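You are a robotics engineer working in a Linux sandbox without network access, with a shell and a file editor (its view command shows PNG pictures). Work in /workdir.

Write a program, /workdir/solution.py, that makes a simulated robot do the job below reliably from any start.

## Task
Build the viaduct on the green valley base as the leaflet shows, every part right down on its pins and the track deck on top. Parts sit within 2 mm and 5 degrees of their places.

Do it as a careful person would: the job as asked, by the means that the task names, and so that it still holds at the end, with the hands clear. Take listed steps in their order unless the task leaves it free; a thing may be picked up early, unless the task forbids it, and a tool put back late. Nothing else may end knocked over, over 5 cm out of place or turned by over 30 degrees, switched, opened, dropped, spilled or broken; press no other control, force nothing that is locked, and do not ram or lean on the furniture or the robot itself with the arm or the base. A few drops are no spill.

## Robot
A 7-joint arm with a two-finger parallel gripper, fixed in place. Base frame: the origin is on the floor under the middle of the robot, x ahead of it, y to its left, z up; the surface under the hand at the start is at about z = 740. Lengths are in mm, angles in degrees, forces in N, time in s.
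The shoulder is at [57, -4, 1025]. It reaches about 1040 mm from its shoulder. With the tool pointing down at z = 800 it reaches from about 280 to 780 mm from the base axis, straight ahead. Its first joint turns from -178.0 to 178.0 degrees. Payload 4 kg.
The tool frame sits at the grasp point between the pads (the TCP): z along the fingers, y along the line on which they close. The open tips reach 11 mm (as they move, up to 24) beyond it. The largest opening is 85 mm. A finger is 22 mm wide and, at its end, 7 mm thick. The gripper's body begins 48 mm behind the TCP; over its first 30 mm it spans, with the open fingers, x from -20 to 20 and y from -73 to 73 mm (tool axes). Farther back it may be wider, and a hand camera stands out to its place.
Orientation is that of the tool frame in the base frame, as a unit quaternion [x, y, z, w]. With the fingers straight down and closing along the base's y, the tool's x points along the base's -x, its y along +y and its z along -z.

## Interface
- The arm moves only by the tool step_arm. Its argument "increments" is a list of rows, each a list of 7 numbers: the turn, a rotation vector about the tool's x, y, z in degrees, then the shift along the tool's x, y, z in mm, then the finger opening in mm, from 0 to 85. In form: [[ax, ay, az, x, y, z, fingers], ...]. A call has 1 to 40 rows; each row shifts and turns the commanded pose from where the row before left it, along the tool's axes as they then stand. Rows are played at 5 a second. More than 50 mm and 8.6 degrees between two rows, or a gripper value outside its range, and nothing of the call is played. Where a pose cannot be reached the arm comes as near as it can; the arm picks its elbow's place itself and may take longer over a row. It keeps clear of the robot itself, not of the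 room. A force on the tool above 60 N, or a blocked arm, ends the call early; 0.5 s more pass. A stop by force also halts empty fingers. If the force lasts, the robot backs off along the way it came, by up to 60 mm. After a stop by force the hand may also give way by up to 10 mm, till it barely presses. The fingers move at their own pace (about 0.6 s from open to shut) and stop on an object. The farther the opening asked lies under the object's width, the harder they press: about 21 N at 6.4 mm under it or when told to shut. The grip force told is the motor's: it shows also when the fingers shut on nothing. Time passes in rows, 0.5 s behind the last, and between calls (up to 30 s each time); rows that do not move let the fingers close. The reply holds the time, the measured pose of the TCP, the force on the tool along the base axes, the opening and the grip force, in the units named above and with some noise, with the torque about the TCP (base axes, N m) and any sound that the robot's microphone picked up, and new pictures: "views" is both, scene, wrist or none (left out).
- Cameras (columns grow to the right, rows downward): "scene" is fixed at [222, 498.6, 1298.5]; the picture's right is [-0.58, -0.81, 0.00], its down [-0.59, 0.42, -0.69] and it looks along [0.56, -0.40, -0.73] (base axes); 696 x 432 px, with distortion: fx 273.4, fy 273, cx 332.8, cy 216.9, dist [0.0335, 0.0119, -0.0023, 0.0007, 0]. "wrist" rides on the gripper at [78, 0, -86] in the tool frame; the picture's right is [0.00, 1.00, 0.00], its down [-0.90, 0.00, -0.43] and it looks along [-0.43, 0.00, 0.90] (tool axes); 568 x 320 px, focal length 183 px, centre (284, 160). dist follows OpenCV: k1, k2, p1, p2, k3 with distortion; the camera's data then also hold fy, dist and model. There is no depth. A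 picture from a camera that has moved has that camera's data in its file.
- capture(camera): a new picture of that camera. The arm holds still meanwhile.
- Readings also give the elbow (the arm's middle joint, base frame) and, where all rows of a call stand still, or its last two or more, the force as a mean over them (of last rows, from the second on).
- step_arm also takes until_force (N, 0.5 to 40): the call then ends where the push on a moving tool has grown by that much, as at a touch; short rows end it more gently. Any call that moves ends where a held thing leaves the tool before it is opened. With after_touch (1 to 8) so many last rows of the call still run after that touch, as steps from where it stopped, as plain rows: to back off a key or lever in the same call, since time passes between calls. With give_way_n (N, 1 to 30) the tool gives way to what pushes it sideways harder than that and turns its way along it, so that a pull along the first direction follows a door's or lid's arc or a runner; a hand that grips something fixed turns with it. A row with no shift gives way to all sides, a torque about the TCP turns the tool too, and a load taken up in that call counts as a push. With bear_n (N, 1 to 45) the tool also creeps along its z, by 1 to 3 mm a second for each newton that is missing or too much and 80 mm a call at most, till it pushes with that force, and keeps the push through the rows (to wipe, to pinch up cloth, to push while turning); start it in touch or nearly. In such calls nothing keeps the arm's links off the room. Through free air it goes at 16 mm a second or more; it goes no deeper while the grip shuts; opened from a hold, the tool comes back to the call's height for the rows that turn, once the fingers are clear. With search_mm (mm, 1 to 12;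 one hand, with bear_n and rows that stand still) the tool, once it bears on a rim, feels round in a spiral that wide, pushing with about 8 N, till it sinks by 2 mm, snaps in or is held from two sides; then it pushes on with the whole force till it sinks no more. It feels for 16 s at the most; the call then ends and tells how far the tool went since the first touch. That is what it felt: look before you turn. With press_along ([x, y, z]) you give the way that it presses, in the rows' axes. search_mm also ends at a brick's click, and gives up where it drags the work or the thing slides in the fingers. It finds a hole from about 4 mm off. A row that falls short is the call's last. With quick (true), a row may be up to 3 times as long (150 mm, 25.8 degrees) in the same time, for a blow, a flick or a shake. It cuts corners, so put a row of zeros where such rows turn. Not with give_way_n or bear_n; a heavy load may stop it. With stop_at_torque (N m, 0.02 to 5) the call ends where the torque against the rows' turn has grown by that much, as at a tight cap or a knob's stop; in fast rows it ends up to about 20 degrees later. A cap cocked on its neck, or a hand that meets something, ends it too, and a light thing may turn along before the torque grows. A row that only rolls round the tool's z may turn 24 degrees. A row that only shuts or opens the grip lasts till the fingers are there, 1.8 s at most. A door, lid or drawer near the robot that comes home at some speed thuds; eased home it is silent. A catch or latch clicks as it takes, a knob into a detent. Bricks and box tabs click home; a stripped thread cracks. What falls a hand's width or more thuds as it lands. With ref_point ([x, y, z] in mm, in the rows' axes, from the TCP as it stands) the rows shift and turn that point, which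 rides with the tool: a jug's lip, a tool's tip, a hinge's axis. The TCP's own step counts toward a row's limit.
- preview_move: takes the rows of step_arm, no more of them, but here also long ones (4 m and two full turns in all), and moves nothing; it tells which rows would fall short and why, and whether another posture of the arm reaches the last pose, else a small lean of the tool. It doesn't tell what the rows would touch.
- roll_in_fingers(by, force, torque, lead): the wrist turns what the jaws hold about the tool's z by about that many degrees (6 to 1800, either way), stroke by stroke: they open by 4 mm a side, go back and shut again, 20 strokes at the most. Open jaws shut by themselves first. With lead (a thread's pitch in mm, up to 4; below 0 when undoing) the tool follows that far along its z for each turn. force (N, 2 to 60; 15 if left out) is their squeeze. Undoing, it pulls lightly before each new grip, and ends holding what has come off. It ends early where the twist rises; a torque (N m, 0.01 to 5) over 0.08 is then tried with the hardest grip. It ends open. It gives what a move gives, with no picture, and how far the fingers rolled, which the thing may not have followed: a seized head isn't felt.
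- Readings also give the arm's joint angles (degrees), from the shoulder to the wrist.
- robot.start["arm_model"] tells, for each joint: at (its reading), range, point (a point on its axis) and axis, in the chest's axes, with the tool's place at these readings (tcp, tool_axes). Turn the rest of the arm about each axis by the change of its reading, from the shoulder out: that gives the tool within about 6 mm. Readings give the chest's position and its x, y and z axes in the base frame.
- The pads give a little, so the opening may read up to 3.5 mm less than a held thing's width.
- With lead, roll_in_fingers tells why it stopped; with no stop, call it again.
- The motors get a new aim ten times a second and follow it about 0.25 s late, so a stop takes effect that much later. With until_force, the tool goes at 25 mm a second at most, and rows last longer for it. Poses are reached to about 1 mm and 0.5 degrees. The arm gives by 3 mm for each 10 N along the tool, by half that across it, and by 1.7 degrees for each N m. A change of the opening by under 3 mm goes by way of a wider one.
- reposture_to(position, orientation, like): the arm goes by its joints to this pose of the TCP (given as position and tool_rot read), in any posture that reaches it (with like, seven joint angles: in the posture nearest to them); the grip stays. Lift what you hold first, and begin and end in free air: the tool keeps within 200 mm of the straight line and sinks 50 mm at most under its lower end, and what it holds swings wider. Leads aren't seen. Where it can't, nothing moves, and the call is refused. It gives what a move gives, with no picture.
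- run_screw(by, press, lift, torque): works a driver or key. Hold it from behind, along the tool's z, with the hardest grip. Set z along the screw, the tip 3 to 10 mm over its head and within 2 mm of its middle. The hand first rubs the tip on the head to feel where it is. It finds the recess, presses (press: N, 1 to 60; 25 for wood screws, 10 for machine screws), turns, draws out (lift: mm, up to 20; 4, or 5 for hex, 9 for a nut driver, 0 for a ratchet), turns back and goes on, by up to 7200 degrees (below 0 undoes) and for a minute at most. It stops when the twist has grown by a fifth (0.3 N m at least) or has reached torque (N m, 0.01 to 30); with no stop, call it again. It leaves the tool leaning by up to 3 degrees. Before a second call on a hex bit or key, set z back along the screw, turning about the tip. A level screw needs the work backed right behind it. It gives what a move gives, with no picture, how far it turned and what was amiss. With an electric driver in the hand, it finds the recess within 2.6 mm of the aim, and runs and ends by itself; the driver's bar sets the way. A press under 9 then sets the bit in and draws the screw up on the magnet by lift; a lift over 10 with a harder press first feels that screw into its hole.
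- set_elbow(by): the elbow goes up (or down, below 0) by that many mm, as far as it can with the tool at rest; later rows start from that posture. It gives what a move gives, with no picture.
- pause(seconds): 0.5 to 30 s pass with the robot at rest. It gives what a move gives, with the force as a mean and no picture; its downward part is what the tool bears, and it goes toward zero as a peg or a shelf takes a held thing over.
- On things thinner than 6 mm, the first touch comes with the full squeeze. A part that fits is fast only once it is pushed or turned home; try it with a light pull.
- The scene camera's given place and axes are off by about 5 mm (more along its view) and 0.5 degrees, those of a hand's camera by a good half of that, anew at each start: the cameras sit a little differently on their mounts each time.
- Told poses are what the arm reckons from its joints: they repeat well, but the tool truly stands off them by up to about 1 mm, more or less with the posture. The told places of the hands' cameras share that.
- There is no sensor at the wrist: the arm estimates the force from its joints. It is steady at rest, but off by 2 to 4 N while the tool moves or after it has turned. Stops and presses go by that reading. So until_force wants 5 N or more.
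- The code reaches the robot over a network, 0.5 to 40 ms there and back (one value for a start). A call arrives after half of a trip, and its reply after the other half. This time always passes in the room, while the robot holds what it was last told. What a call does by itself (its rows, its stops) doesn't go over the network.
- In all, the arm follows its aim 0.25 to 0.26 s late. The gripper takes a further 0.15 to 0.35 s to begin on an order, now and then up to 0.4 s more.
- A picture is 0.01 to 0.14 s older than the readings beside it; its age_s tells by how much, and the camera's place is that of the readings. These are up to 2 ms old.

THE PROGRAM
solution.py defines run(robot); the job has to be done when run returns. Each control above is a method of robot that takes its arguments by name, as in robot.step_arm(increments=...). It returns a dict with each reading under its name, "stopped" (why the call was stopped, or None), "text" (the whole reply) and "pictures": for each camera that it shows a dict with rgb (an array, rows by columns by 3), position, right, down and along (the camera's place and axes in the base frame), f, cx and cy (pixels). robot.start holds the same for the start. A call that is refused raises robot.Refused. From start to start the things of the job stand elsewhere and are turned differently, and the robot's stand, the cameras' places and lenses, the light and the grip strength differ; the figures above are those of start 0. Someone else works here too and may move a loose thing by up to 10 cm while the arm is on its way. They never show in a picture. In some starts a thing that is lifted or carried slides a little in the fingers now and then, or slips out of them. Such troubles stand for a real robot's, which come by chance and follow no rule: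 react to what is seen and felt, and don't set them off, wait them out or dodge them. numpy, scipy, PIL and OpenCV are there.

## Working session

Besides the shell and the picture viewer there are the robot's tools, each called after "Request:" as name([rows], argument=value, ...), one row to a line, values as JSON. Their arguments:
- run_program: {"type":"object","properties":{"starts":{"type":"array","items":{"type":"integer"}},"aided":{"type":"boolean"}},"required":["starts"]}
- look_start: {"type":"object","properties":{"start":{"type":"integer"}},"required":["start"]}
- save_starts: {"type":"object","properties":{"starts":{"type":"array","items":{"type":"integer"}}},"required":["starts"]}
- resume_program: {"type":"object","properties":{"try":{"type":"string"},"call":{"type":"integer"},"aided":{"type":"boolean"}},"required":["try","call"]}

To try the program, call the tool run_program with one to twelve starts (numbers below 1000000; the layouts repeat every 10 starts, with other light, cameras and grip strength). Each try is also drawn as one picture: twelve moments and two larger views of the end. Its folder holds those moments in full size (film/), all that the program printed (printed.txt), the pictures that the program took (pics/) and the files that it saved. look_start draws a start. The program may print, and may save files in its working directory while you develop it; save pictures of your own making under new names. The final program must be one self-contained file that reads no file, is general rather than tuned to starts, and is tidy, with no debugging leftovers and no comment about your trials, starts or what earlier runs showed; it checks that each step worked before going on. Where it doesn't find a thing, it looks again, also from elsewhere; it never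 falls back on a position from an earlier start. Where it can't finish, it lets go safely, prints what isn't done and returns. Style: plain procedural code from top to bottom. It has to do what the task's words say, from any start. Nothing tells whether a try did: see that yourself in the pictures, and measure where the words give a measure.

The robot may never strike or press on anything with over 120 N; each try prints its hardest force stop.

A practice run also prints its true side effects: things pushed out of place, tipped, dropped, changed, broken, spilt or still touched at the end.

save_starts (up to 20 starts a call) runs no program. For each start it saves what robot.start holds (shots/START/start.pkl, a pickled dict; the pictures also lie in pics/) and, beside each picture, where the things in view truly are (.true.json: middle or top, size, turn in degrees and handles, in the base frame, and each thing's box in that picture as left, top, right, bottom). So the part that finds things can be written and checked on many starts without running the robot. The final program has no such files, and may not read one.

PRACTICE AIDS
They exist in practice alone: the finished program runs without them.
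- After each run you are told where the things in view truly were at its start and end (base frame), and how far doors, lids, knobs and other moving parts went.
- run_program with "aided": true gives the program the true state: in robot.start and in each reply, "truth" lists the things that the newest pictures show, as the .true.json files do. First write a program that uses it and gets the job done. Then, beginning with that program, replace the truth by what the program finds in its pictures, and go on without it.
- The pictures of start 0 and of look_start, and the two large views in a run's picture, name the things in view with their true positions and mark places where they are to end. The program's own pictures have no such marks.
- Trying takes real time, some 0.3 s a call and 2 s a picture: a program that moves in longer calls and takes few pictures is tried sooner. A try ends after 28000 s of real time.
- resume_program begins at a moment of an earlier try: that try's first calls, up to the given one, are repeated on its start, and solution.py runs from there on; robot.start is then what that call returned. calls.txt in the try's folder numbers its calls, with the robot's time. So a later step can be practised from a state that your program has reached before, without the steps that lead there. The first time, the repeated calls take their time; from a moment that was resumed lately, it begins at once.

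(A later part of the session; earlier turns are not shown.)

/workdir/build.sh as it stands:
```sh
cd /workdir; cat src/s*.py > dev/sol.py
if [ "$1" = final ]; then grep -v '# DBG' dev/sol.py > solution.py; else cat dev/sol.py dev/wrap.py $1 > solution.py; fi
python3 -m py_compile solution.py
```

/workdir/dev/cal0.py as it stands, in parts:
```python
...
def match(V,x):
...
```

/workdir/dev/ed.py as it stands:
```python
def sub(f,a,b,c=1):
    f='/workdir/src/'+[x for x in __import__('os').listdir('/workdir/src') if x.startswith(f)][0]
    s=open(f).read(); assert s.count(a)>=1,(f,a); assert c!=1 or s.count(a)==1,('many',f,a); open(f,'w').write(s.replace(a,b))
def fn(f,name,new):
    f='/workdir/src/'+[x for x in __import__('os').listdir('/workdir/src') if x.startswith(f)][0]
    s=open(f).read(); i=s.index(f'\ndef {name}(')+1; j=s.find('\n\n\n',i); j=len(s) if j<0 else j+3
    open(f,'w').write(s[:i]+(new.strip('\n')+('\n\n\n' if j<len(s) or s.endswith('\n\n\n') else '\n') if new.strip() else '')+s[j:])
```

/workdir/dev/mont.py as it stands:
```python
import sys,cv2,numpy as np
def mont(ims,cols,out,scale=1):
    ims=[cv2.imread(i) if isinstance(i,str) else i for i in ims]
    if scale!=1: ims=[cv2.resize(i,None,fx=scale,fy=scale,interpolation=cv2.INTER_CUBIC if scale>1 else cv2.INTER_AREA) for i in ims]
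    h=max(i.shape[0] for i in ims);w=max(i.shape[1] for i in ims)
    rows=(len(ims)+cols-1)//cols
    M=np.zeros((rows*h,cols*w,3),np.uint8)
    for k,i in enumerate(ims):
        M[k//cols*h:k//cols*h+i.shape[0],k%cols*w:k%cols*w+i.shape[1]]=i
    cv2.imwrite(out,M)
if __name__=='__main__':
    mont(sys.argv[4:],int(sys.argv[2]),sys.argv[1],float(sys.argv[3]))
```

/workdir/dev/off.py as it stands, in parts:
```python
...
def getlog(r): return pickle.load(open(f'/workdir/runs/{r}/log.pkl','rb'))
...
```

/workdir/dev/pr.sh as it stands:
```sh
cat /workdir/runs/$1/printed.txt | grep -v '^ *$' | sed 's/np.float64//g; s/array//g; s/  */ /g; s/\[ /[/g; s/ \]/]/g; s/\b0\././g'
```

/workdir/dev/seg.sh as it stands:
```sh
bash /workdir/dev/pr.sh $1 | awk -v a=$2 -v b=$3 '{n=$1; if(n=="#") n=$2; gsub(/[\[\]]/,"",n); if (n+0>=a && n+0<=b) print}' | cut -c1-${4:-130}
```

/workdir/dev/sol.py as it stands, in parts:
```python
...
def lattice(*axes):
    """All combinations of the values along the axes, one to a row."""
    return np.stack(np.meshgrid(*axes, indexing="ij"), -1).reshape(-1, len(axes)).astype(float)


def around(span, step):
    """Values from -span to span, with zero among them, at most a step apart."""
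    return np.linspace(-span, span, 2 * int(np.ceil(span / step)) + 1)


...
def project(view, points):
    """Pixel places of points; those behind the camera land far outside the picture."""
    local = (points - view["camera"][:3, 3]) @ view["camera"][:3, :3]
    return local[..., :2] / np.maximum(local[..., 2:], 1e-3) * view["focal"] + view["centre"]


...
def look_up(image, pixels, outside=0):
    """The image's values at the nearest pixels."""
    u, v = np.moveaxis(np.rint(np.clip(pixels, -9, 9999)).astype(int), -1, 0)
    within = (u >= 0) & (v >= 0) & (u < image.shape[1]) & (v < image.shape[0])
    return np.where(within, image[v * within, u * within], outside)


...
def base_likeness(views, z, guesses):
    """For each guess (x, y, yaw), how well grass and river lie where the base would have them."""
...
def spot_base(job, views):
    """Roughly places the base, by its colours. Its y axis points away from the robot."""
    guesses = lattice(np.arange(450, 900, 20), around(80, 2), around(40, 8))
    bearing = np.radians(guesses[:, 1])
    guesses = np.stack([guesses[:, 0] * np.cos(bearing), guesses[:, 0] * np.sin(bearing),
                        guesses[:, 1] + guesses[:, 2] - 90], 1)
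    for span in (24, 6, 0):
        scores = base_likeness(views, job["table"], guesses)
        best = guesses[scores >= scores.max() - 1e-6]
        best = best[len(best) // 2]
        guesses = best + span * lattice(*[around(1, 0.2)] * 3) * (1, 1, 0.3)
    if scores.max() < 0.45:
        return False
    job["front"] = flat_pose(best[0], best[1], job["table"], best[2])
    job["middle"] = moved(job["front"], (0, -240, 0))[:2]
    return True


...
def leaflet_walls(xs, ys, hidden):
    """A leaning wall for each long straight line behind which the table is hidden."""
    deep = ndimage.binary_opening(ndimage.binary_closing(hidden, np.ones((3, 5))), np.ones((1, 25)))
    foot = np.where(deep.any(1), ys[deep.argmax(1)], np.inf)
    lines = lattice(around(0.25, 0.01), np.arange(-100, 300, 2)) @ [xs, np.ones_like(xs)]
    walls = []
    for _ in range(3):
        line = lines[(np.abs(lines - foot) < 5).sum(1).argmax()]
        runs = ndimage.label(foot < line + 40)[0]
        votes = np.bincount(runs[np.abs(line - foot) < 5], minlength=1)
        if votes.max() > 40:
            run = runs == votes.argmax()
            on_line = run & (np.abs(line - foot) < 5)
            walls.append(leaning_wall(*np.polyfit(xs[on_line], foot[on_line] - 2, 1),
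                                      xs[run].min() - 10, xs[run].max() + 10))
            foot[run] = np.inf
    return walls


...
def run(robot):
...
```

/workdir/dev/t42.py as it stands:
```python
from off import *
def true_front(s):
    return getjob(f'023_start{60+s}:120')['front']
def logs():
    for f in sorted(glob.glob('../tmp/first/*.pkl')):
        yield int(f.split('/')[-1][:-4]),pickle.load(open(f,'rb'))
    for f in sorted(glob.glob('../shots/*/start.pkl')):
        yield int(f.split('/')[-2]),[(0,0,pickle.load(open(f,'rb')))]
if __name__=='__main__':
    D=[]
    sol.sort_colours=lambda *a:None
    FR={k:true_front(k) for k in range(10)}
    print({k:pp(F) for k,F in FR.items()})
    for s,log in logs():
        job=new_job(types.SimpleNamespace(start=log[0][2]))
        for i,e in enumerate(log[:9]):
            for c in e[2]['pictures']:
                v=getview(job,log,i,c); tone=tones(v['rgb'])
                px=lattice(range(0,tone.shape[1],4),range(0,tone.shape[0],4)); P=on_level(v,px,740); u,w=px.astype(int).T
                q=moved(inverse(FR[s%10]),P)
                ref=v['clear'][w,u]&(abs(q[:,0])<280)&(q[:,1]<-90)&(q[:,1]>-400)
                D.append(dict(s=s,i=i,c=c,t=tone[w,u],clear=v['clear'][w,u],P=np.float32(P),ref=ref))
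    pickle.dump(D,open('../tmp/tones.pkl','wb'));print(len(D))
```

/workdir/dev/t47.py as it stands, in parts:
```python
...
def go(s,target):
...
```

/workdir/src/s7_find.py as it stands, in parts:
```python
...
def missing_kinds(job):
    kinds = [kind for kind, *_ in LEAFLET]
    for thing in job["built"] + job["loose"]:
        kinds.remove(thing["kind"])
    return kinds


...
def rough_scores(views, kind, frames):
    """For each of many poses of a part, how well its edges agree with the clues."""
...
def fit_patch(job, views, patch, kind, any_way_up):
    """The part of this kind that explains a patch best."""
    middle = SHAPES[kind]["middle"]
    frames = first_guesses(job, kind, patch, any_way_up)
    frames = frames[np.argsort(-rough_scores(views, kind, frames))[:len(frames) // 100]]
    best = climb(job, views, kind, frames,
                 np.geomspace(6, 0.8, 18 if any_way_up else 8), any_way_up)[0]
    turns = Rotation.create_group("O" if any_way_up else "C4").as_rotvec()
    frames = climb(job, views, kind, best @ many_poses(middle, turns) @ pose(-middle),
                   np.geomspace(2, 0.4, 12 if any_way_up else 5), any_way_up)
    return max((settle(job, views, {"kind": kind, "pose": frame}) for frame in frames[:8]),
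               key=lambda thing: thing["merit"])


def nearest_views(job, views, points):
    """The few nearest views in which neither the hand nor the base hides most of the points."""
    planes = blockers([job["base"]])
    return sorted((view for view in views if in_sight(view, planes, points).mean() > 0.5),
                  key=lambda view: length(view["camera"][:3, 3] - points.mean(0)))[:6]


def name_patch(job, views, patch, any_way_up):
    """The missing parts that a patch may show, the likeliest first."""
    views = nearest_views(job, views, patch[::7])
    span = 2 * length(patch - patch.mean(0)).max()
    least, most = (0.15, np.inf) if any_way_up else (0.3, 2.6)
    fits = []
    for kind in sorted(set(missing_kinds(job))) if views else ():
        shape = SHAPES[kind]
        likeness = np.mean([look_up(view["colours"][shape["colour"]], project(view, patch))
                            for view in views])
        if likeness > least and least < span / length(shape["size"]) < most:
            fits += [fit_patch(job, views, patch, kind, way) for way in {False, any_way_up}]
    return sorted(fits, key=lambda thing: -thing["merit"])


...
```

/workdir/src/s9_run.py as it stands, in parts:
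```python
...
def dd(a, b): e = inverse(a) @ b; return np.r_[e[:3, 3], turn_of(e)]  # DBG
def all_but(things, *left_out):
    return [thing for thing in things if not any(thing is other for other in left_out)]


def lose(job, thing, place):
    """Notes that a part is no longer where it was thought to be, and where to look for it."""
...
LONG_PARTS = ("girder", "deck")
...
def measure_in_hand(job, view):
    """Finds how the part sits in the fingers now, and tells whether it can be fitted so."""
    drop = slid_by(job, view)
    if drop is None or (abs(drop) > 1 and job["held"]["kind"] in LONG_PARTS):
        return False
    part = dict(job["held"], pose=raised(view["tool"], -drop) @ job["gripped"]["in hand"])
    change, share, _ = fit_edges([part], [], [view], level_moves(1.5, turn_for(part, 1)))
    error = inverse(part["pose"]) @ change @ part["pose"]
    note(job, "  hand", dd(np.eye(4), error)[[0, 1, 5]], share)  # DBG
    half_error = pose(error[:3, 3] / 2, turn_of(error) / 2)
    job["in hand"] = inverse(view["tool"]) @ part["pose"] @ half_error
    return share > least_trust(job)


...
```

```bash
cd /workdir; for s in 110 111 112 114 115 117 118 120; do echo "$s: $(ls runs/034_start$s/pics | wc -l) pics, $(wc -c < runs/034_start$s/printed.txt) bytes; $(stat -c %y runs/034_start$s/printed.txt | cut -c12-19) $(stat -c %y runs/034_start$s/solution.py | cut -c12-19): $(tail -2 runs/034_start$s/printed.txt | cut -c1-200 | tr '\n' '|')"; done; bash dev/seg.sh 034_start121 30 100 | cut -c1-150 | head -40;  bash dev/seg.sh 034_start116 540 620 | grep -v 'True' | cut -c1-150
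```

```text
110: 36 pics, 0 bytes; 11:15:11 11:15:10: 
111: 36 pics, 0 bytes; 11:15:11 11:15:11: 
112: 36 pics, 0 bytes; 11:14:48 11:14:47: 
114: 36 pics, 0 bytes; 11:15:31 11:15:30: 
115: 36 pics, 0 bytes; 11:15:10 11:15:10: 
117: 36 pics, 0 bytes; 11:15:31 11:15:30: 
118: 36 pics, 0 bytes; 11:15:34 11:15:33: 
120: 36 pics, 0 bytes; 11:15:30 11:15:29: 
[32] stock [] 740.2 [76.26 6.86 -90.86] [720.12 42.24 740.2 . . -89.98] .58
[32] STEP ('abutment', -190) fit ('abutment', ([617., 161.]), ([., ., 1.]), (.4))
[35] look [-.01 -.21 .22] .7
[39] grip 37.9 38.0
[44] slide 9.75 .53 .52
[44] hand [.41 -.26 .07] .72
[45] PUSH 2.95
[47] slide 9.75 .55 .54
[47] hand [.41 -.25 .12] .71
[47] lowered [. .] 2.85 [.55 .34 2.85 -.08 .02 -.13] [-.6, .0, 7.5]
[49] slide 9.75 .52 .52
[49] hand [.46 -.26 .14] .71
[50] PUSH 2.85
[52] slide 9.75 .55 .54
[52] hand [.41 -.25 .13] .71
[52] lowered [-.7 .64] 2.85 [.35 .23 2.85 -.08 .02 -.12] [-.8, -.4, 5.8]
[54] slide 9.75 .52 .52
[54] hand [.46 -.26 .15] .71
[55] PUSH 2.96
[57] slide 9.75 .54 .54
[57] hand [.45 -.21 .13] .71
[57] lowered [.1 -1.1] 2.96 [.52 .44 2.96 . -.22 .04] [1.9, 1.2, 6.7]
[59] slide 9.75 .52 .53
[59] hand [.46 -.23 .16] .71
[60] PUSH 2.86
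[62] slide 9.75 .55 .54
[62] hand [.42 -.2 .12] .71
[62] lowered [.76 .99] 2.85 [.36 -.07 2.85 .08 .02 -.05] [-.8, -.4, 7.4]
[67] parked 2.76
[81] closer 5 [] [('abutment', ([560.46, -39.31, 769.7]), ([., ., 1.]), (.71))]
[82] STEP ('abutment', -190) fit ('abutment', ([606., -173.]), ([., ., 1.]), (.3))
[85] look [-.96 .04 .] .77
[89] grip 37.9 38.0
[94] slide .0 .81 .55
[94] hand [.29 -.17 .02] .61
[95] lowered [. .] .2 [-.1 -.12 .2 -.08 .08 -.18] [-.6, .6, 1.7]
[100] seated? abutment [-.01 .05 . . . -.31] True .78 .78
[100] STEP ('abutment', 190) fit ('abutment', ([560., -39.]), ([., ., 1.]), (.3))
[541] look [-.58 -.11 .17] .87
[545] grip 37.8 38.0
# 548 reposture_to 1328.2 the held thing left the tool; the commanded pose is now the measured one {'heard': 'thud'}
[549] SLIPPED [719.7 -148.4 899.5]
[552] seated? cap [1.71 3.27 . . . -.06] False .51 .42
[565] route 0 [850, 860, 900]
[569] seated? cap [-2.75 -3.18 -11.16 -.57 .52 -.19] False .42 .34
[580] CHECK 4
[594] searched 0 [] [('cap', ([703.97, -85.07, 758.2]), ([., ., 1.]), (.88))]
[594] STEP ('cap', 90) fit ('cap', ([704., -85.]), ([., ., 1.]), (4.3))
[599] look [-.02 .83 .14] .95
[603] grip 37.8 38.0
[609] slide .0 .84 .85
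[613] parked -.01
```

```bash
cd /workdir; python3 - <<'E'
import glob,os,time
for d in sorted(glob.glob('runs/034*'))+sorted(glob.glob('runs/033*'))[:4]+sorted(glob.glob('runs/027*'))[:2]:
    f=sorted(glob.glob(d+'/pics/*.png')); t=[os.path.getmtime(x) for x in f]
    print(d,time.strftime('%H:%M:%S',time.gmtime(t[0])),[int(x-t[0]) for x in t[2:3]+t[16:21]+t[-1:]])
E
nproc; uptime; ps aux --sort=-%cpu | head -4 | cut -c1-150
```

```text
runs/034_start110 00:00:00 [0, 0, 0, 0]
runs/034_start111 00:00:00 [0, 0, 0, 0]
runs/034_start112 00:00:00 [0, 0, 0, 0]
runs/034_start113 00:00:00 [0, 0, 0, 0, 0, 0, 0]
runs/034_start114 00:00:00 [0, 0, 0, 0]
runs/034_start115 00:00:00 [0, 0, 0, 0]
runs/034_start116 00:00:00 [0, 0, 0, 0, 0, 0, 0]
runs/034_start117 00:00:00 [0, 0, 0, 0]
runs/034_start118 00:00:00 [0, 0, 0, 0]
runs/034_start119 00:00:00 [0, 0, 0, 0, 0, 0, 0]
runs/034_start120 00:00:00 [0, 0, 0, 0]
runs/034_start121 00:00:00 [0, 0, 0, 0, 0, 0, 0]
runs/033_start100 00:00:00 [0, 0, 0, 0, 0, 0, 0]
runs/033_start101 00:00:00 [0, 0, 0, 0, 0, 0, 0]
runs/033_start102 00:00:00 [0, 0, 0, 0, 0, 0, 0]
runs/033_start103 00:00:00 [0, 0, 0, 0, 0, 0, 0]
runs/027_start90 00:00:00 [0, 0, 0, 0, 0, 0, 0]
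runs/027_start91 00:00:00 [0, 0, 0, 0, 0, 0, 0]
2
 12:20:54 up 12:08,  0 users,  load average: 0.50, 0.29, 2.14
USER       PID %CPU %MEM    VSZ   RSS TTY      STAT START   TIME COMMAND
root         1  0.5  0.3  66956 14012 ?        S<Ll 00:12   4:20 /process_api --firecracker-init --addr 0.0.0.0:2024 --max-ws-buffer-size 32768 --bloc
root        51  0.5  0.0      0     0 ?        S    00:12   3:51 [kswapd0]
```

```bash
cd /workdir; cat src/s3_move.py; grep -n 'colours"\]' src/*.py | cut -c1-140
```

```text
# ---------------------------------------------------------------- obstacles

FAR = 25.0
TALLEST_PART = 70.0


def bodies_at(bodies, frame):
    back = inverse(frame)
    return [{"corners": moved(frame, body["corners"]), "planes": body["planes"] @ back,
             "is_pin": body["is_pin"]} for body in bodies]


def known_things(job):
    return ([job["base"]] if job["base"] else []) + job["built"] + job["loose"]


def obstacles(job, without=None):
    """All that stands on the table as convex bodies, packed for clearance()."""
    bodies = list(job["clutter"])
    for thing in known_things(job):
        if thing is not without:
            boxed = [block(*zip(b["corners"].min(0), b["corners"].max(0))) if b["is_pin"] else b
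                     for b in SHAPES[thing["kind"]]["bodies"]]
            bodies += bodies_at(boxed, thing["pose"])
    return {"low": np.array([body["corners"].min(0) for body in bodies]) - FAR,
            "high": np.array([body["corners"].max(0) for body in bodies]) + FAR,
            "planes": np.array([np.resize(body["planes"], (8, 4)) for body in bodies])}


def clearance(things, points):
    """The least distance of the points from the obstacles, up to FAR."""
    least = FAR
    near = ((things["low"] < points.max(0)) & (things["high"] > points.min(0))).all(1)
    for planes, high in zip(things["planes"][near], things["high"][near]):
        low_points = points[points[:, 2] < high[2]]
        least = min(least, (planes[:, :3] @ low_points.T + planes[:, 3:]).max(0).min())
    return least


def hand_points(job, opening):
    """Points on the fingers and on the rest of the hand, in the tool frame."""
    key = int(round(opening))
    if key not in job["hand points"]:
        fingers, rest = hand_bodies(key)
        job["hand points"][key] = skin_points(fingers, 5), skin_points(rest, 13)
    return job["hand points"][key]


def hand_room(job, things, tool, opening):
    """The room round the hand; its bulky upper part is given a wider berth than the fingers."""
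    fingers, rest = (moved(tool, points) for points in hand_points(job, opening))
    return min(clearance(things, fingers), clearance(things, rest) - 3,
               wall_distance(job, fingers).min() - 3, wall_distance(job, rest).min() - 6,
               rest[:, 2].min() - job["table"] - 5)


# ---------------------------------------------------------------- moving

LEVELS = np.array([110, 135, 160, 185, 215, 250])


def take_in(job, reply):
    """Keeps the readings of a reply."""
    job["reply"] = reply
    job["tool"] = pose(reply["position"],
                       Rotation.from_quat(reply["tool_rot"]).as_rotvec(degrees=True))
    job["opening"] = float(np.clip(reply["gripper_width"], 0, 85))
    return reply


def safe_share(job, goal):
    """How much of the straight way to a pose the tool can go before the elbow nears a wall."""
    elbow, now, then = job["reply"]["elbow"], postures(job["tool"])[1], postures(goal)[1]
    if not (len(now) and len(then)):
        return 1.0
    swivel = length(now - elbow).argmin()
    first, last = wall_distance(job, np.array([elbow, elbow + then[swivel] - now[swivel]]))
    return max(first - ELBOW_ROOM, 0) / (first - last) if last < min(first - 1, ELBOW_ROOM) else 1.0


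def slide(job, goal, step=30.0, **options):
    """Moves the tool straight toward a pose."""
    start, share = job["tool"], safe_share(job, goal)
    shift, turn = share * (goal - start)[:3, 3], share * turn_of(inverse(start) @ goal)
    count = int(np.clip(np.ceil(max(length(shift) / step, length(turn) / 5)), 1, 40))
    rows = [[*turn / count, *shift @ (start @ pose(turn=turn * k / count))[:3, :3] / count,
             job["grip"]] for k in range(count)]
    take_in(job, job["robot"].step_arm(increments=np.array(rows).tolist(), **options))


def set_grip(job, opening):
    job["grip"] = float(opening)
    take_in(job, job["robot"].step_arm(increments=[[0, 0, 0, 0, 0, 0, job["grip"]]] * 2))


def tip_of(tool):
    return moved(tool, (0, 0, 20))


def hover(tool, height):
    above = raised(tool, height)
    return leaned_into_reach(above, tip_of(above))[0]


def shut_empty(job):
    """Shuts the fingers for looking about. If they catch something, they leave it and go higher."""
    for _ in range(3):
        set_grip(job, 0)
        if job["opening"] < 2:
            break
        note(job, "BAD SHUT", job["opening"])  # DBG
        set_grip(job, min(job["opening"] + 8, 85))
        slide(job, hover(job["tool"], 25), step=8)


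def nearest_posture(tool, like):
    joints = postures(tool)[0]
    joints = joints[(np.abs(joints) < JOINT_LIMITS - 2).all(1)]
    return joints[length(joints - like).argmin()] if len(joints) else None


def room_at(job, things, tool, headroom=0.0):
    """The room round the hand and what it holds, if they are to stay that far above the table."""
    room, floor = hand_room(job, things, tool, job["opening"]), job["table"] + headroom
    if job["held"]:
        part = moved(tool @ job["in hand"], SHAPES[job["held"]["kind"]]["skin"])
        room = min(room, clearance(things, part), wall_distance(job, part).min(),
                   part[:, 2].min() - floor)
    return min(room, tip_of(tool)[2] - floor - 10)


def swing_is_free(job, things, start, end):
    """Whether the arm can go by its joints from one posture to the other."""
    ends = [arm_at(start)[0], arm_at(end)[0]]
    needed = np.clip(min(room_at(job, things, tool) for tool in ends) - 1, 6, 14)
    count = int(max(length((ends[1] - ends[0])[:3, 3]) / 12,
                    np.abs((end - start) / (2, 2, 4, 3, 4, 3, 5)).max())) + 3
    for share in sorted(np.linspace(0, 1, count), key=lambda share: share * 4 % 1):
        tool, elbow = arm_at(start + share * (end - start))
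        if (wall_distance(job, elbow[None])[0] < ELBOW_ROOM
                or room_at(job, things, tool, TALLEST_PART - 5) < needed):
            return False
    return True


def off_the_walls(job, tool):
    """The pose, shifted level until the hand has room to swing."""
    points = moved(tool, hand_points(job, job["opening"])[1])
    for wall in job["walls"]:
        lack = max(30 - depth_outside(wall, points).min(), 0)
        tool = pose(lack * unit(wall["planes"][0, :3] * (1, 1, 0))) @ tool
    return tool


def stops_over(job, tool, joints, levels):
    """Stops from which the arm may swing: each with the way to it from a pose, and its posture."""
    stops = []
    for lift in np.unique(np.maximum(job["table"] + levels - tool[2, 3], 0)):
        above = hover(tool, lift)
        clear = off_the_walls(job, above)
        before = joints
        joints = before if np.allclose(clear, tool) else nearest_posture(clear, before)
        if joints is None or np.abs(joints - before).max() > 100:
            break
        stops.append({"via": above, "tool": clear, "joints": joints})
    return stops


def stops_between(job, start, end):
    """Stops on the way from one stop to another, and over the middle of the work area."""
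    tools = []
    for share, level in itertools.product(np.linspace(0, 1, 5), (120, 160, 210, 290)):
        tool = arm_at(start["joints"] + share * (end["joints"] - start["joints"]))[0]
        on_the_way = (start["tool"] + share * (end["tool"] - start["tool"]))[:2, 3]
        for place in (on_the_way, job["middle"]):
            tools.append(pose([*place, job["table"] + level] - tool[:3, 3]) @ tool)
        tools.append(tool_pose(tools[-1][:3, 3], heading(tool[:3, 0]), 0))
    tools = [hover(off_the_walls(job, tool), 0) for tool in tools]
    found = [best_posture(job, tool) for tool in tools]
    return [{"tool": tool, "joints": best[0]} for tool, best in zip(tools, found) if best]


def find_route(job, goal, levels):
    """The lowest and shortest chain of stops, with free swings between, that leads to a pose."""
    found, things = best_posture(job, goal), obstacles(job, job["held"])
    starts = stops_over(job, job["tool"], np.array(job["reply"]["joint angles"]), levels)
    ends = stops_over(job, goal, found[0], levels) if found else []
    if not (starts and ends):
        return None
    stops = ends + starts + stops_between(job, starts[0], ends[0])
    joints = np.array([stop["joints"] for stop in stops])
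    heights = np.array([stop["tool"][2, 3] - job["table"] for stop in stops])
    costs = length(joints[:, None] - joints) / 2 + heights
    to_go = costs[:, :len(ends)].min(1) * (np.arange(len(stops)) >= len(ends))
    queue = sorted((heights[i] + to_go[i], heights[i], [i])
                   for i in range(len(ends), len(ends) + len(starts)))
    unreached = set(range(len(stops)))
    while queue:
        _, cost, chain = heapq.heappop(queue)
        last, last_swing = chain[-1], joints[chain[-2:]]
        if last in unreached and (len(chain) == 1 or swing_is_free(job, things, *last_swing)):
            if last < len(ends):
                return [stops[i] for i in chain]
            unreached.remove(last)
            for i in unreached:
                further = cost + costs[last, i]
                heapq.heappush(queue, (further + to_go[i], further, chain + [i]))
    return None


def slide_through(job, poses):
    """Slides along the poses in turn and tells whether nothing stopped the arm."""
    for tool in poses:
        if length(tool[:3, 3] - job["tool"][:3, 3]) > 2:
            slide(job, tool)
            if job["reply"]["stopped"]:
                return False
    return True


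def swing(job, tool, joints, halvings=3):
    """Goes to a pose by the joints, in halves if the arc is wide. Tells whether it got there."""
    half_way = (joints + job["reply"]["joint angles"]) / 2
    middle = arm_at(half_way)[0]
    bulge = (middle - (job["tool"] + tool) / 2)[:3, 3]
    sag = min(job["tool"][2, 3], tool[2, 3]) - middle[2, 3]
    if not halvings or (length(bulge) < 140 and sag < 25):
        try:
            reply = job["robot"].reposture_to(
                position=tool[:3, 3].tolist(), like=joints.tolist(),
                orientation=Rotation.from_matrix(tool[:3, :3]).as_quat().tolist())
            return not take_in(job, reply)["stopped"]
        except job["robot"].Refused:
            if not halvings:
                return False
    return swing(job, middle, half_way, halvings - 1) and swing(job, tool, joints, halvings - 1)


def travel(job, goal):
    """Takes the tool over all obstacles to a pose in free air and tells whether it got there."""
    for lowest in (0, 1, 3):
        route = find_route(job, goal, LEVELS[lowest:])
        if lowest or not route or len(route) > 2: note(job, "  route", lowest, route and [round(s["tool"][2, 3]) for s in route])  # DBG
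        if not (route and slide_through(job, [route[0]["via"], route[0]["tool"]])):
            break
        if (np.abs(route[0]["joints"] - job["reply"]["joint angles"]).max() < 25
                and all(swing(job, stop["tool"], stop["joints"]) for stop in route[1:])):
            return (slide_through(job, [route[-1]["via"], goal])
                    and length(job["tool"][:3, 3] - goal[:3, 3]) < 4)
        if job["reply"]["stopped"]:
            break
    return False


src/s4_camera.py:91:    view["colours"] = {name: cv2.morphologyEx(image, cv2.MORPH_CLOSE, np.ones((5, 5)))
src/s4_camera.py:173:        usable = from_above(view, view["clear"] & (view["colours"]["thing"] < 0.7), grid) > 0.9
src/s5_fit.py:154:        red = look_up(view["colours"]["red"], project(view, moved(deck["pose"], shown)))
src/s5_fit.py:172:            own, shade = (look_up(view["colours"][name], pixels)
src/s6_survey.py:25:        green, blue = (look_up(view["colours"][name] * view["clear"], pixels)
src/s6_survey.py:80:        bare += weight * (1 - from_above(view, view["colours"]["thing"], grid))
src/s7_find.py:77:        likeness = look_up(view["colours"][colour], pixels)
src/s7_find.py:99:        likeness, telling = view["colours"][colour], view["telling"]
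src/s7_find.py:203:        likeness = view["colours"][SHAPES[thing["kind"]]["colour"]]
src/s7_find.py:256:        likeness = np.mean([look_up(view["colours"][shape["colour"]], project(view, patch))
```

```bash
cd /workdir/dev; export OMP_NUM_THREADS=1; python3 - <<'E'
from ed import *
sub('s4','''    view["colours"] = {name: cv2.morphologyEx(image, cv2.MORPH_CLOSE, np.ones((5, 5)))
''','''    view["colours"] = {name: np.float16(cv2.morphologyEx(image, cv2.MORPH_CLOSE, np.ones((5, 5))))
''')
sub('s6','''        scores = base_likeness(views, job["table"], guesses)
''','''        scores = np.concatenate([base_likeness(views, job["table"], some)
                                 for some in batches(guesses)])
''')
sub('s1','''def around(span, step):''','''def batches(rows):
    return [rows[first:first + 1500] for first in range(0, len(rows), 1500)]


def around(span, step):''')
sub('s6','''    lines = lattice(around(0.25, 0.01), np.arange(-100, 300, 2)) @ [xs, np.ones_like(xs)]
''','''    lines = lattice(around(0.25, 0.01), np.arange(-100, 300, 2))
''')
sub('s6','''        line = lines[(np.abs(lines - foot) < 5).sum(1).argmax()]
''','''        line = max((slope * xs + offset for slope, offset in lines),
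                   key=lambda line: np.count_nonzero(np.abs(line - foot) < 5))
''')
sub('s6','''        green, blue = (look_up(view["colours"][name] * view["clear"], pixels)
                       for name in ("green", "blue"))''','''        shown = np.float32(look_up(view["clear"], pixels))
        green, blue = (look_up(view["colours"][name], pixels) * shown for name in ("green", "blue"))''')
sub('s7','''    frames = frames[np.argsort(-rough_scores(views, kind, frames))[:len(frames) // 100]]
''','''    scores = np.concatenate([rough_scores(views, kind, some) for some in batches(frames)])
    frames = frames[np.argsort(-scores)[:len(frames) // 100]]
''')
sub('s7','''    views = nearest_views(job, views, patch[::7])
    span''','''    near = nearest_views(job, views, patch[::7])
    for view in all_but(views, *near):
        view["clues"].clear()
    span''')
sub('s7','''    for kind in sorted(set(missing_kinds(job))) if views else ():''','''    for kind in sorted(set(missing_kinds(job))) if near else ():''')
sub('s7','''project(view, patch))
                            for view in views])''','''project(view, patch))
                            for view in near])''')
sub('s7','fits += [fit_patch(job, views, patch','fits += [fit_patch(job, near, patch')
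sub('s9','''def all_but(things, *left_out):
    return [thing for thing in things if not any(thing is other for other in left_out)]


''','')
sub('s3','''def known_things(job):''','''def all_but(things, *left_out):
    return [thing for thing in things if not any(thing is other for other in left_out)]


def known_things(job):''')
E
cd ..; bash build.sh; cd dev; python3 t53.py
```

```text
import 95
spot_base before 98 peak 113 after 98 rss 223 230 0.6
spot_base before 120 peak 134 after 120 rss 244 244 1.1
find_walls before 120 peak 146 after 122 rss 240 259 0.2
calibrate before 176 peak 248 after 176 rss 342 363 5.0
place_base before 176 peak 202 after 176 rss 342 363 2.3
find_parts before 176 peak 234 after 200 rss 340 363 70.9
map_clutter before 200 peak 233 after 188 rss 353 363 1.6
61 (4.83, 0.08, 0.26) [] 0.63 90 4 []
```

```bash
cd /workdir/dev; export OMP_NUM_THREADS=1; cat > t54.py <<'E'
from t47 import *
import cProfile,pstats
cProfile.run('go(int(sys.argv[1]),(4.83,.08,.26))','../tmp/prof')
pstats.Stats('../tmp/prof').sort_stats('cumtime').print_stats('sol.py',24)
E
python3 t54.py 61 | cut -c1-130 | grep -v '^$'
```

```text
61 (4.83, 0.08, 0.26) [] 0.63 90 4 []
Wed Dec 23 12:23:34 2026    ../tmp/prof
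         7429001 function calls (7426935 primitive calls) in 38.822 seconds
   Ordered by: cumulative time
   List reduced from 579 to 111 due to restriction <'sol.py'>
   List reduced from 111 to 24 due to restriction <24>
   ncalls  tottime  percall  cumtime  percall filename:lineno(function)
        1    0.000    0.000   30.555   30.555 /workdir/dev/sol.py:1445(find_parts)
       37    0.005    0.000   28.631    0.774 /workdir/dev/sol.py:1416(name_patch)
       96    0.011    0.000   28.488    0.297 /workdir/dev/sol.py:1394(fit_patch)
      480    0.002    0.000   18.576    0.039 /workdir/dev/sol.py:1405(<genexpr>)
      384    0.011    0.000   18.574    0.048 /workdir/dev/sol.py:1377(settle)
      388    0.008    0.000   17.669    0.046 /workdir/dev/sol.py:1345(refitted)
      412    0.051    0.000   17.457    0.042 /workdir/dev/sol.py:967(fit_edges)
     1648    0.321    0.000   13.653    0.008 /workdir/dev/sol.py:926(measure_edges)
     7442    1.870    0.000    9.593    0.001 /workdir/dev/sol.py:907(edge_profiles)
     1344    2.870    0.002    8.740    0.007 /workdir/dev/sol.py:1274(rough_scores)
     6146    0.352    0.000    3.959    0.001 /workdir/dev/sol.py:1263(clues)
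      192    0.035    0.000    3.757    0.020 /workdir/dev/sol.py:1335(climb)
        1    0.003    0.003    3.489    3.489 /workdir/dev/sol.py:829(calibrate)
        3    0.112    0.037    3.193    1.064 /workdir/dev/sol.py:1232(patches)
        3    0.261    0.087    3.136    1.045 /workdir/dev/sol.py:793(grain_matches)
     9748    0.096    0.000    2.752    0.000 /workdir/dev/sol.py:886(in_sight)
     9790    1.032    0.000    2.741    0.000 /workdir/dev/sol.py:876(is_hidden)
     7696    0.300    0.000    2.698    0.000 /workdir/dev/sol.py:892(seen_edges)
      412    0.031    0.000    2.684    0.007 /workdir/dev/sol.py:943(best_on_grid)
    40599    2.522    0.000    2.522    0.000 /workdir/dev/sol.py:630(project)
   129770    0.601    0.000    2.258    0.000 /workdir/dev/sol.py:951(<genexpr>)
      133    0.521    0.004    2.063    0.016 /workdir/dev/sol.py:1255(edge_field)
      120    0.016    0.000    1.949    0.016 /workdir/dev/sol.py:654(from_above)
    21479    1.156    0.000    1.801    0.000 /workdir/dev/sol.py:647(look_up)
```

```bash
cd /workdir; python3 - <<'E'
import sys; sys.path.insert(0,'dev')
from ed import *
sub('s9','''    if drop is None or (abs(drop) > 1 and job["held"]["kind"] in LONG_PARTS):''','''    if drop is None or abs(drop) > (1 if job["held"]["kind"] in LONG_PARTS else 8):''')
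import glob,re,collections
N=collections.Counter();S=collections.Counter();NO=collections.Counter();SO=collections.Counter();per=[]
for f in sorted(glob.glob('runs/0*/printed.txt')):
    if f[5:8] not in('012','013','018','023','027','033','034'): continue
    k=0;sl=[]
    for l in open(f):
        if ' STEP ' in l and 'None' not in l: kind=re.findall(r"\('([a-z ]+)'",l)[-1]
        elif re.match(r'\[\d+\] +grip',l): N[kind]+=1;k+=1;NO[k]+=1
        elif 'SLIPPED' in l: S[kind]+=1;SO[k]+=1;sl.append((k,kind[:3]))
    if sl: per.append((f[14:-12],sl))
print({k:(S[k],N[k]) for k in N}); print([(k,SO[k],NO[k]) for k in sorted(NO)][:20]); print(per)
E
bash build.sh; sed -n 1,110p src/s8_plan.py
```

```text
{'abutment': (15, 159), 'footing': (11, 231), 'short pier': (1, 81), 'tall pier': (4, 70), 'medium pier': (3, 74), 'cap': (5, 220), 'girder': (6, 255), 'deck': (1, 62)}
[(1, 7, 64), (2, 4, 64), (3, 5, 64), (4, 2, 63), (5, 3, 63), (6, 1, 63), (7, 4, 63), (8, 4, 63), (9, 3, 63), (10, 1, 63), (11, 1, 61), (12, 0, 61), (13, 3, 61), (14, 1, 61), (15, 0, 60), (16, 1, 60), (17, 0, 56), (18, 2, 37), (19, 3, 20), (20, 0, 13)]
[('20', [(1, 'abu')]), ('23', [(8, 'tal'), (19, 'dec')]), ('28', [(3, 'foo'), (5, 'foo')]), ('31', [(2, 'abu')]), ('33', [(6, 'foo'), (7, 'foo')]), ('34', [(9, 'cap'), (13, 'gir')]), ('36', [(1, 'abu')]), ('50', [(8, 'tal'), (13, 'cap')]), ('54', [(7, 'tal'), (18, 'gir')]), ('55', [(3, 'foo'), (4, 'foo'), (10, 'tal')]), ('56', [(1, 'abu'), (3, 'abu')]), ('59', [(7, 'sho'), (13, 'cap'), (14, 'cap'), (19, 'gir')]), ('65', [(7, 'foo'), (19, 'gir')]), ('68', [(8, 'med')]), ('90', [(9, 'med')]), ('93', [(1, 'abu'), (4, 'foo')]), ('97', [(16, 'gir')]), ('98', [(1, 'abu'), (5, 'foo'), (11, 'med'), (18, 'gir')]), ('99', [(3, 'foo')]), ('100', [(1, 'abu'), (2, 'abu'),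 (9, 'foo')]), ('116', [(1, 'abu'), (2, 'abu'), (3, 'abu'), (5, 'abu'), (8, 'abu'), (21, 'cap')]), ('119', [(2, 'abu')])]
# ---------------------------------------------------------------- planning grips

WIDEST_GRIP = 76.0
LEAST_ROOM = 1.0


def grip_on(points, across, tilt, offset, depth):
    """The pads round a cloud of points: the tool's pose, the width and the smaller contact area.

    They close along 'across', stand 'offset' from the middle and reach 'depth' below the top.
    There is no grip where they would meet a wedge and squeeze it out.
    """
    ahead = unit(np.cross(UP, across))
    tool = np.eye(4)
    tool[:3, :3] = np.stack([ahead, across, np.cross(ahead, across)], 1)
    tool = tool @ pose(turn=(0, tilt, 0))
    along = points @ ahead - offset - ((points @ ahead).min() + (points @ ahead).max()) / 2
    near = points[np.abs(along) < 11]
    lowest = max(near[:, 2].max() - depth, near[:, 2].min() + 2)
    centre = near.mean(0) - along[np.abs(along) < 11].mean() * ahead
    centre[2] = (lowest + near[:, 2].max()) / 2
    corner = 11 * abs(tool[2, 0]) + (np.ptp(near @ across) / 2 + 10) * abs(across[2])
    tool[:3, 3] = centre + tool[:3, 2] * (lowest + corner - centre[2]) / tool[2, 2]
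    x, y, z = moved(inverse(tool), points).T
    y, *further_out = (y[(np.abs(x - aside) < 11) & (z < -out)]
                       for aside, out in ((0, 0), (0, 4), (-4, 0), (4, 0)))
    if (min(map(len, further_out)) < 4 or np.ptp(y) > WIDEST_GRIP
            or min(map(np.ptp, further_out)) < np.ptp(y) - 2.5):
        return None, 0.0, 0.0
    area = 2.0 * min((y < y.min() + 0.3).sum(), (y > y.max() - 0.3).sum())
    return tool @ pose((0, (y.min() + y.max()) / 2, -tip_reach(np.ptp(y)))), np.ptp(y), area


def list_grips(points, directions, tilts, least_offset=0.0, extra_cost=0.0):
    """Grips on a cloud of points: each with its cost, the tool's pose, width and contact area."""
    grips = []
    height = np.ptp(points[:, 2])
    for across in directions:
        spare = min(np.ptp(points @ unit(np.cross(UP, across))) / 2 - 9, 45)
        offsets = around(spare, 12) if spare > 5 else around(least_offset, 3)
        depths = (24, 17, 10) if height > 20 else (max(height - 2, 1), 0.6 * height)
        for tilt, offset, depth in itertools.product(tilts, offsets, depths):
            tool, width, area = grip_on(points, across, tilt, offset, depth)
            cost = (extra_cost + ((tilt - 5) / 35) ** 2 + (offset / 16) ** 2 + 4 * abs(across[2])
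                    + 2 * (1 - depth / depths[0]) + 120 / (area + 30))
            if width:
                grips.append({"cost": cost, "tool": tool, "width": width, "area": area})
    return grips


def square_grips(thing, axes, tilts, least_offset=0.0):
    """Grips with the pads flat on the part's faces."""
    points = moved(thing["pose"], skin_points(bulk_of(thing["kind"]), 2))
    directions = [side * thing["pose"][:3, axis] for axis in axes for side in (-1, 1)
                  if abs(thing["pose"][2, axis]) < 0.75]
    return list_grips(points, directions, tilts, least_offset)


def rough_grips(thing):
    """Grips that only serve to get a part out of a tight spot: askew, or on a side wall."""
    bodies = bodies_at(bulk_of(thing["kind"]), thing["pose"])
    is_channel = thing["kind"] in ("girder", "deck")
    yaws = heading(thing["pose"][:3, 0]) + np.arange(90, 450, 180 if is_channel else 15)
    directions = [(flat_pose(0, 0, 0, yaw) @ pose(turn=(0, roll, 0)))[:3, 0]
                  for yaw in yaws for roll in (around(30, 10) if is_channel else around(14, 7))]
    return [grip for group in ([bodies[1:2], bodies[2:3]] if is_channel else [bodies])
            for grip in list_grips(skin_points(group, 2), directions, around(45, 15), 0, 3.0)]


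def stand_at(job, things, tool, width, gaps, most_lean):
    """How the hand can stand at a grip: the cost, the pose brought into reach and the opening."""
    pivot = moved(tool, (0, 0, 16))
    lifted, lean = leaned_into_reach(raised(tool, 6), pivot + 6 * UP)
    tool = raised(lifted, -6)
    found = lean <= most_lean and best_posture(job, hover(tool, 70)) and best_posture(job, tool)
    over_table = moved(tool, hand_points(job, width)[0])[:, 2].min() > job["table"] + 0.8
    options = []
    for gap in gaps if found and over_table else ():
        room = hand_room(job, things, tool, width + 2 * gap)
        if room >= LEAST_ROOM:
            cost = found[1] + 0.6 * lean + (max(8 - room, 0) / 4) ** 2 + (gaps[0] - gap) / 4
            options.append((cost, tool, min(width + 2 * gap, 85)))
        if not -4 < room < 8:
            break
    return min(options, key=lambda option: option[0], default=None)


def fouls(job, thing, grip):
    """Whether a pad would bear on one of the part's pins, or the rest of the hand on the part."""
    shape, in_hand = SHAPES[thing["kind"]], inverse(grip["tool"]) @ thing["pose"]
    pins = [corner for body in shape["bodies"] if body["is_pin"] for corner in body["corners"]]
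    x, y, z = moved(in_hand, np.reshape(pins, (-1, 3))).T
    on_pad = (np.abs(x) < 13) & (np.abs(y) > grip["width"] / 2) & (z < tip_reach(grip["width"]) + 2)
    rest = moved(inverse(in_hand), hand_points(job, grip["width"])[1])
    return on_pad.any() or any(depth_outside(body, rest).min() < 4 for body in shape["bodies"])


def hidden_share(job, planes, thing, tool):
    """How much of a part other things hide from the camera when the tool is at a pose."""
    corners = np.concatenate([body["corners"] for body in bulk_of(thing["kind"])])
    return is_hidden(planes, moved(thing["pose"], corners), (tool @ job["mount"])[:3, 3]).mean()


def times_tried(job, tool):
    """How often the hand has already stood much like this for the present step."""
    return sum(length((tool - other)[:3, 3]) < 25 and length(turn_of(inverse(other) @ tool)) < 25
               for other in job["tried"])


def best_plan(job, thing, grips, goals, limit=np.inf):
```

```bash
cd /workdir/dev; export OMP_NUM_THREADS=1; cat > t55.py <<'E'
from off import *
import re
for r in sorted(x.split('/')[-2] for p in ('023','027','033','034') for x in glob.glob(f'../runs/{p}_*/log.pkl')):
    log=getlog(r); txt=open(f'../runs/{r}/printed.txt').read()
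    g=[e[2]['grip_force'] for e in log if isinstance(e[2],dict) and 36<e[2]['gripper_width']<41 and e[2]['grip_force']>3]
    sl=sum(abs(float(x))>1 and abs(float(x))<8 for x in re.findall(r'grip [^\n]*\n(?:[^\n]*(?:route|#)[^\n]*\n)*\[\d+\] +slide (\S+)',txt))
    print(r[9:],round(np.median(g)) if g else None,txt.count('SLIPPED'),sl,end=' | ')
log=getlog('034_start116')
print()
for i in list(range(38,43))+list(range(59,64))+list(range(147,152)): print(i,log[i][0],log[i][2]['t'],log[i][2]['position'],log[i][2]['gripper_width'],log[i][2]['grip_force'],log[i][2]['contact_force'],log[i][2]['stopped'])
E
python3 t55.py
```

```text
60 39 0 1 | 61 44 0 0 | 62 27 0 0 | 63 42 0 0 | 64 39 0 0 | 65 39 2 1 | 66 22 0 2 | 67 29 0 4 | 68 24 1 1 | 69 37 0 2 | 90 37 1 2 | 91 27 0 0 | 92 None 0 0 | 93 24 2 4 | 94 30 0 0 | 95 37 0 0 | 96 38 0 0 | 97 36 1 2 | 98 43 4 4 | 99 31 1 2 | 100 22 3 3 | 101 43 0 0 | 102 21 0 0 | 103 25 0 1 | 104 32 0 0 | 105 35 0 0 | 106 38 0 2 | 107 36 0 0 | 108 31 0 0 | 109 30 0 3 | 92 33 0 1 | 113 37 0 1 | 116 33 6 5 | 119 23 1 1 | 121 26 0 0 | 
38 step_arm 92.5 [362.6, 101.0, 799.2] 37.8 32.8 [0.4, 0.9, 0.1] None
39 step_arm 93.5 [362.6, 100.9, 799.2] 37.8 32.6 [0.4, 0.8, 0.1] None
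40 step_arm 95.2 [362.6, 100.4, 811.5] 37.8 32.8 [0.2, 0.4, -0.9] None
41 step_arm 98.0 [362.3, 101.0, 853.1] 0.0 26.7 [0.1, -0.6, 1.1] stopped in row 3: the held thing left the tool; the commanded pose is now the measured one
42 step_arm 99.1 [362.3, 101.0, 853.0] 0.0 26.3 [0.1, -0.4, 1.2] None
59 step_arm 150.3 [801.5, -265.4, 801.4] 37.8 32.9 [1.1, 0.5, 1.3] None
60 step_arm 151.2 [801.5, -265.4, 801.4] 37.8 32.6 [1.1, 0.5, 1.3] None
61 step_arm 152.6 [801.9, -265.5, 812.3] 37.8 32.4 [0.5, 0.0, -0.6] None
62 step_arm 155.7 [801.9, -266.0, 855.8] 0.0 23.5 [0.0, 0.4, 0.4] stopped in row 3: the held thing left the tool; the commanded pose is now the measured one
63 step_arm 156.8 [801.8, -265.9, 855.6] 0.0 23.8 [0.1, 0.3, 0.2] None
147 step_arm 401.2 [359.2, 164.4, 799.7] 37.8 32.5 [0.5, 0.1, -0.6] None
148 step_arm 402.2 [359.2, 164.4, 799.7] 37.8 33.0 [0.6, 0.0, -0.7] None
149 step_arm 403.8 [360.0, 164.7, 811.5] 37.8 32.2 [-0.1, -0.3, -2.6] None
150 step_arm 405.9 [359.5, 164.5, 853.3] 0.0 24.8 [0.4, 1.0, -1.2] stopped in row 3: the held thing left the tool; the commanded pose is now the measured one
151 step_arm 407.4 [359.5, 164.4, 853.3] 0.0 24.5 [0.4, 1.0, -1.1] None
```

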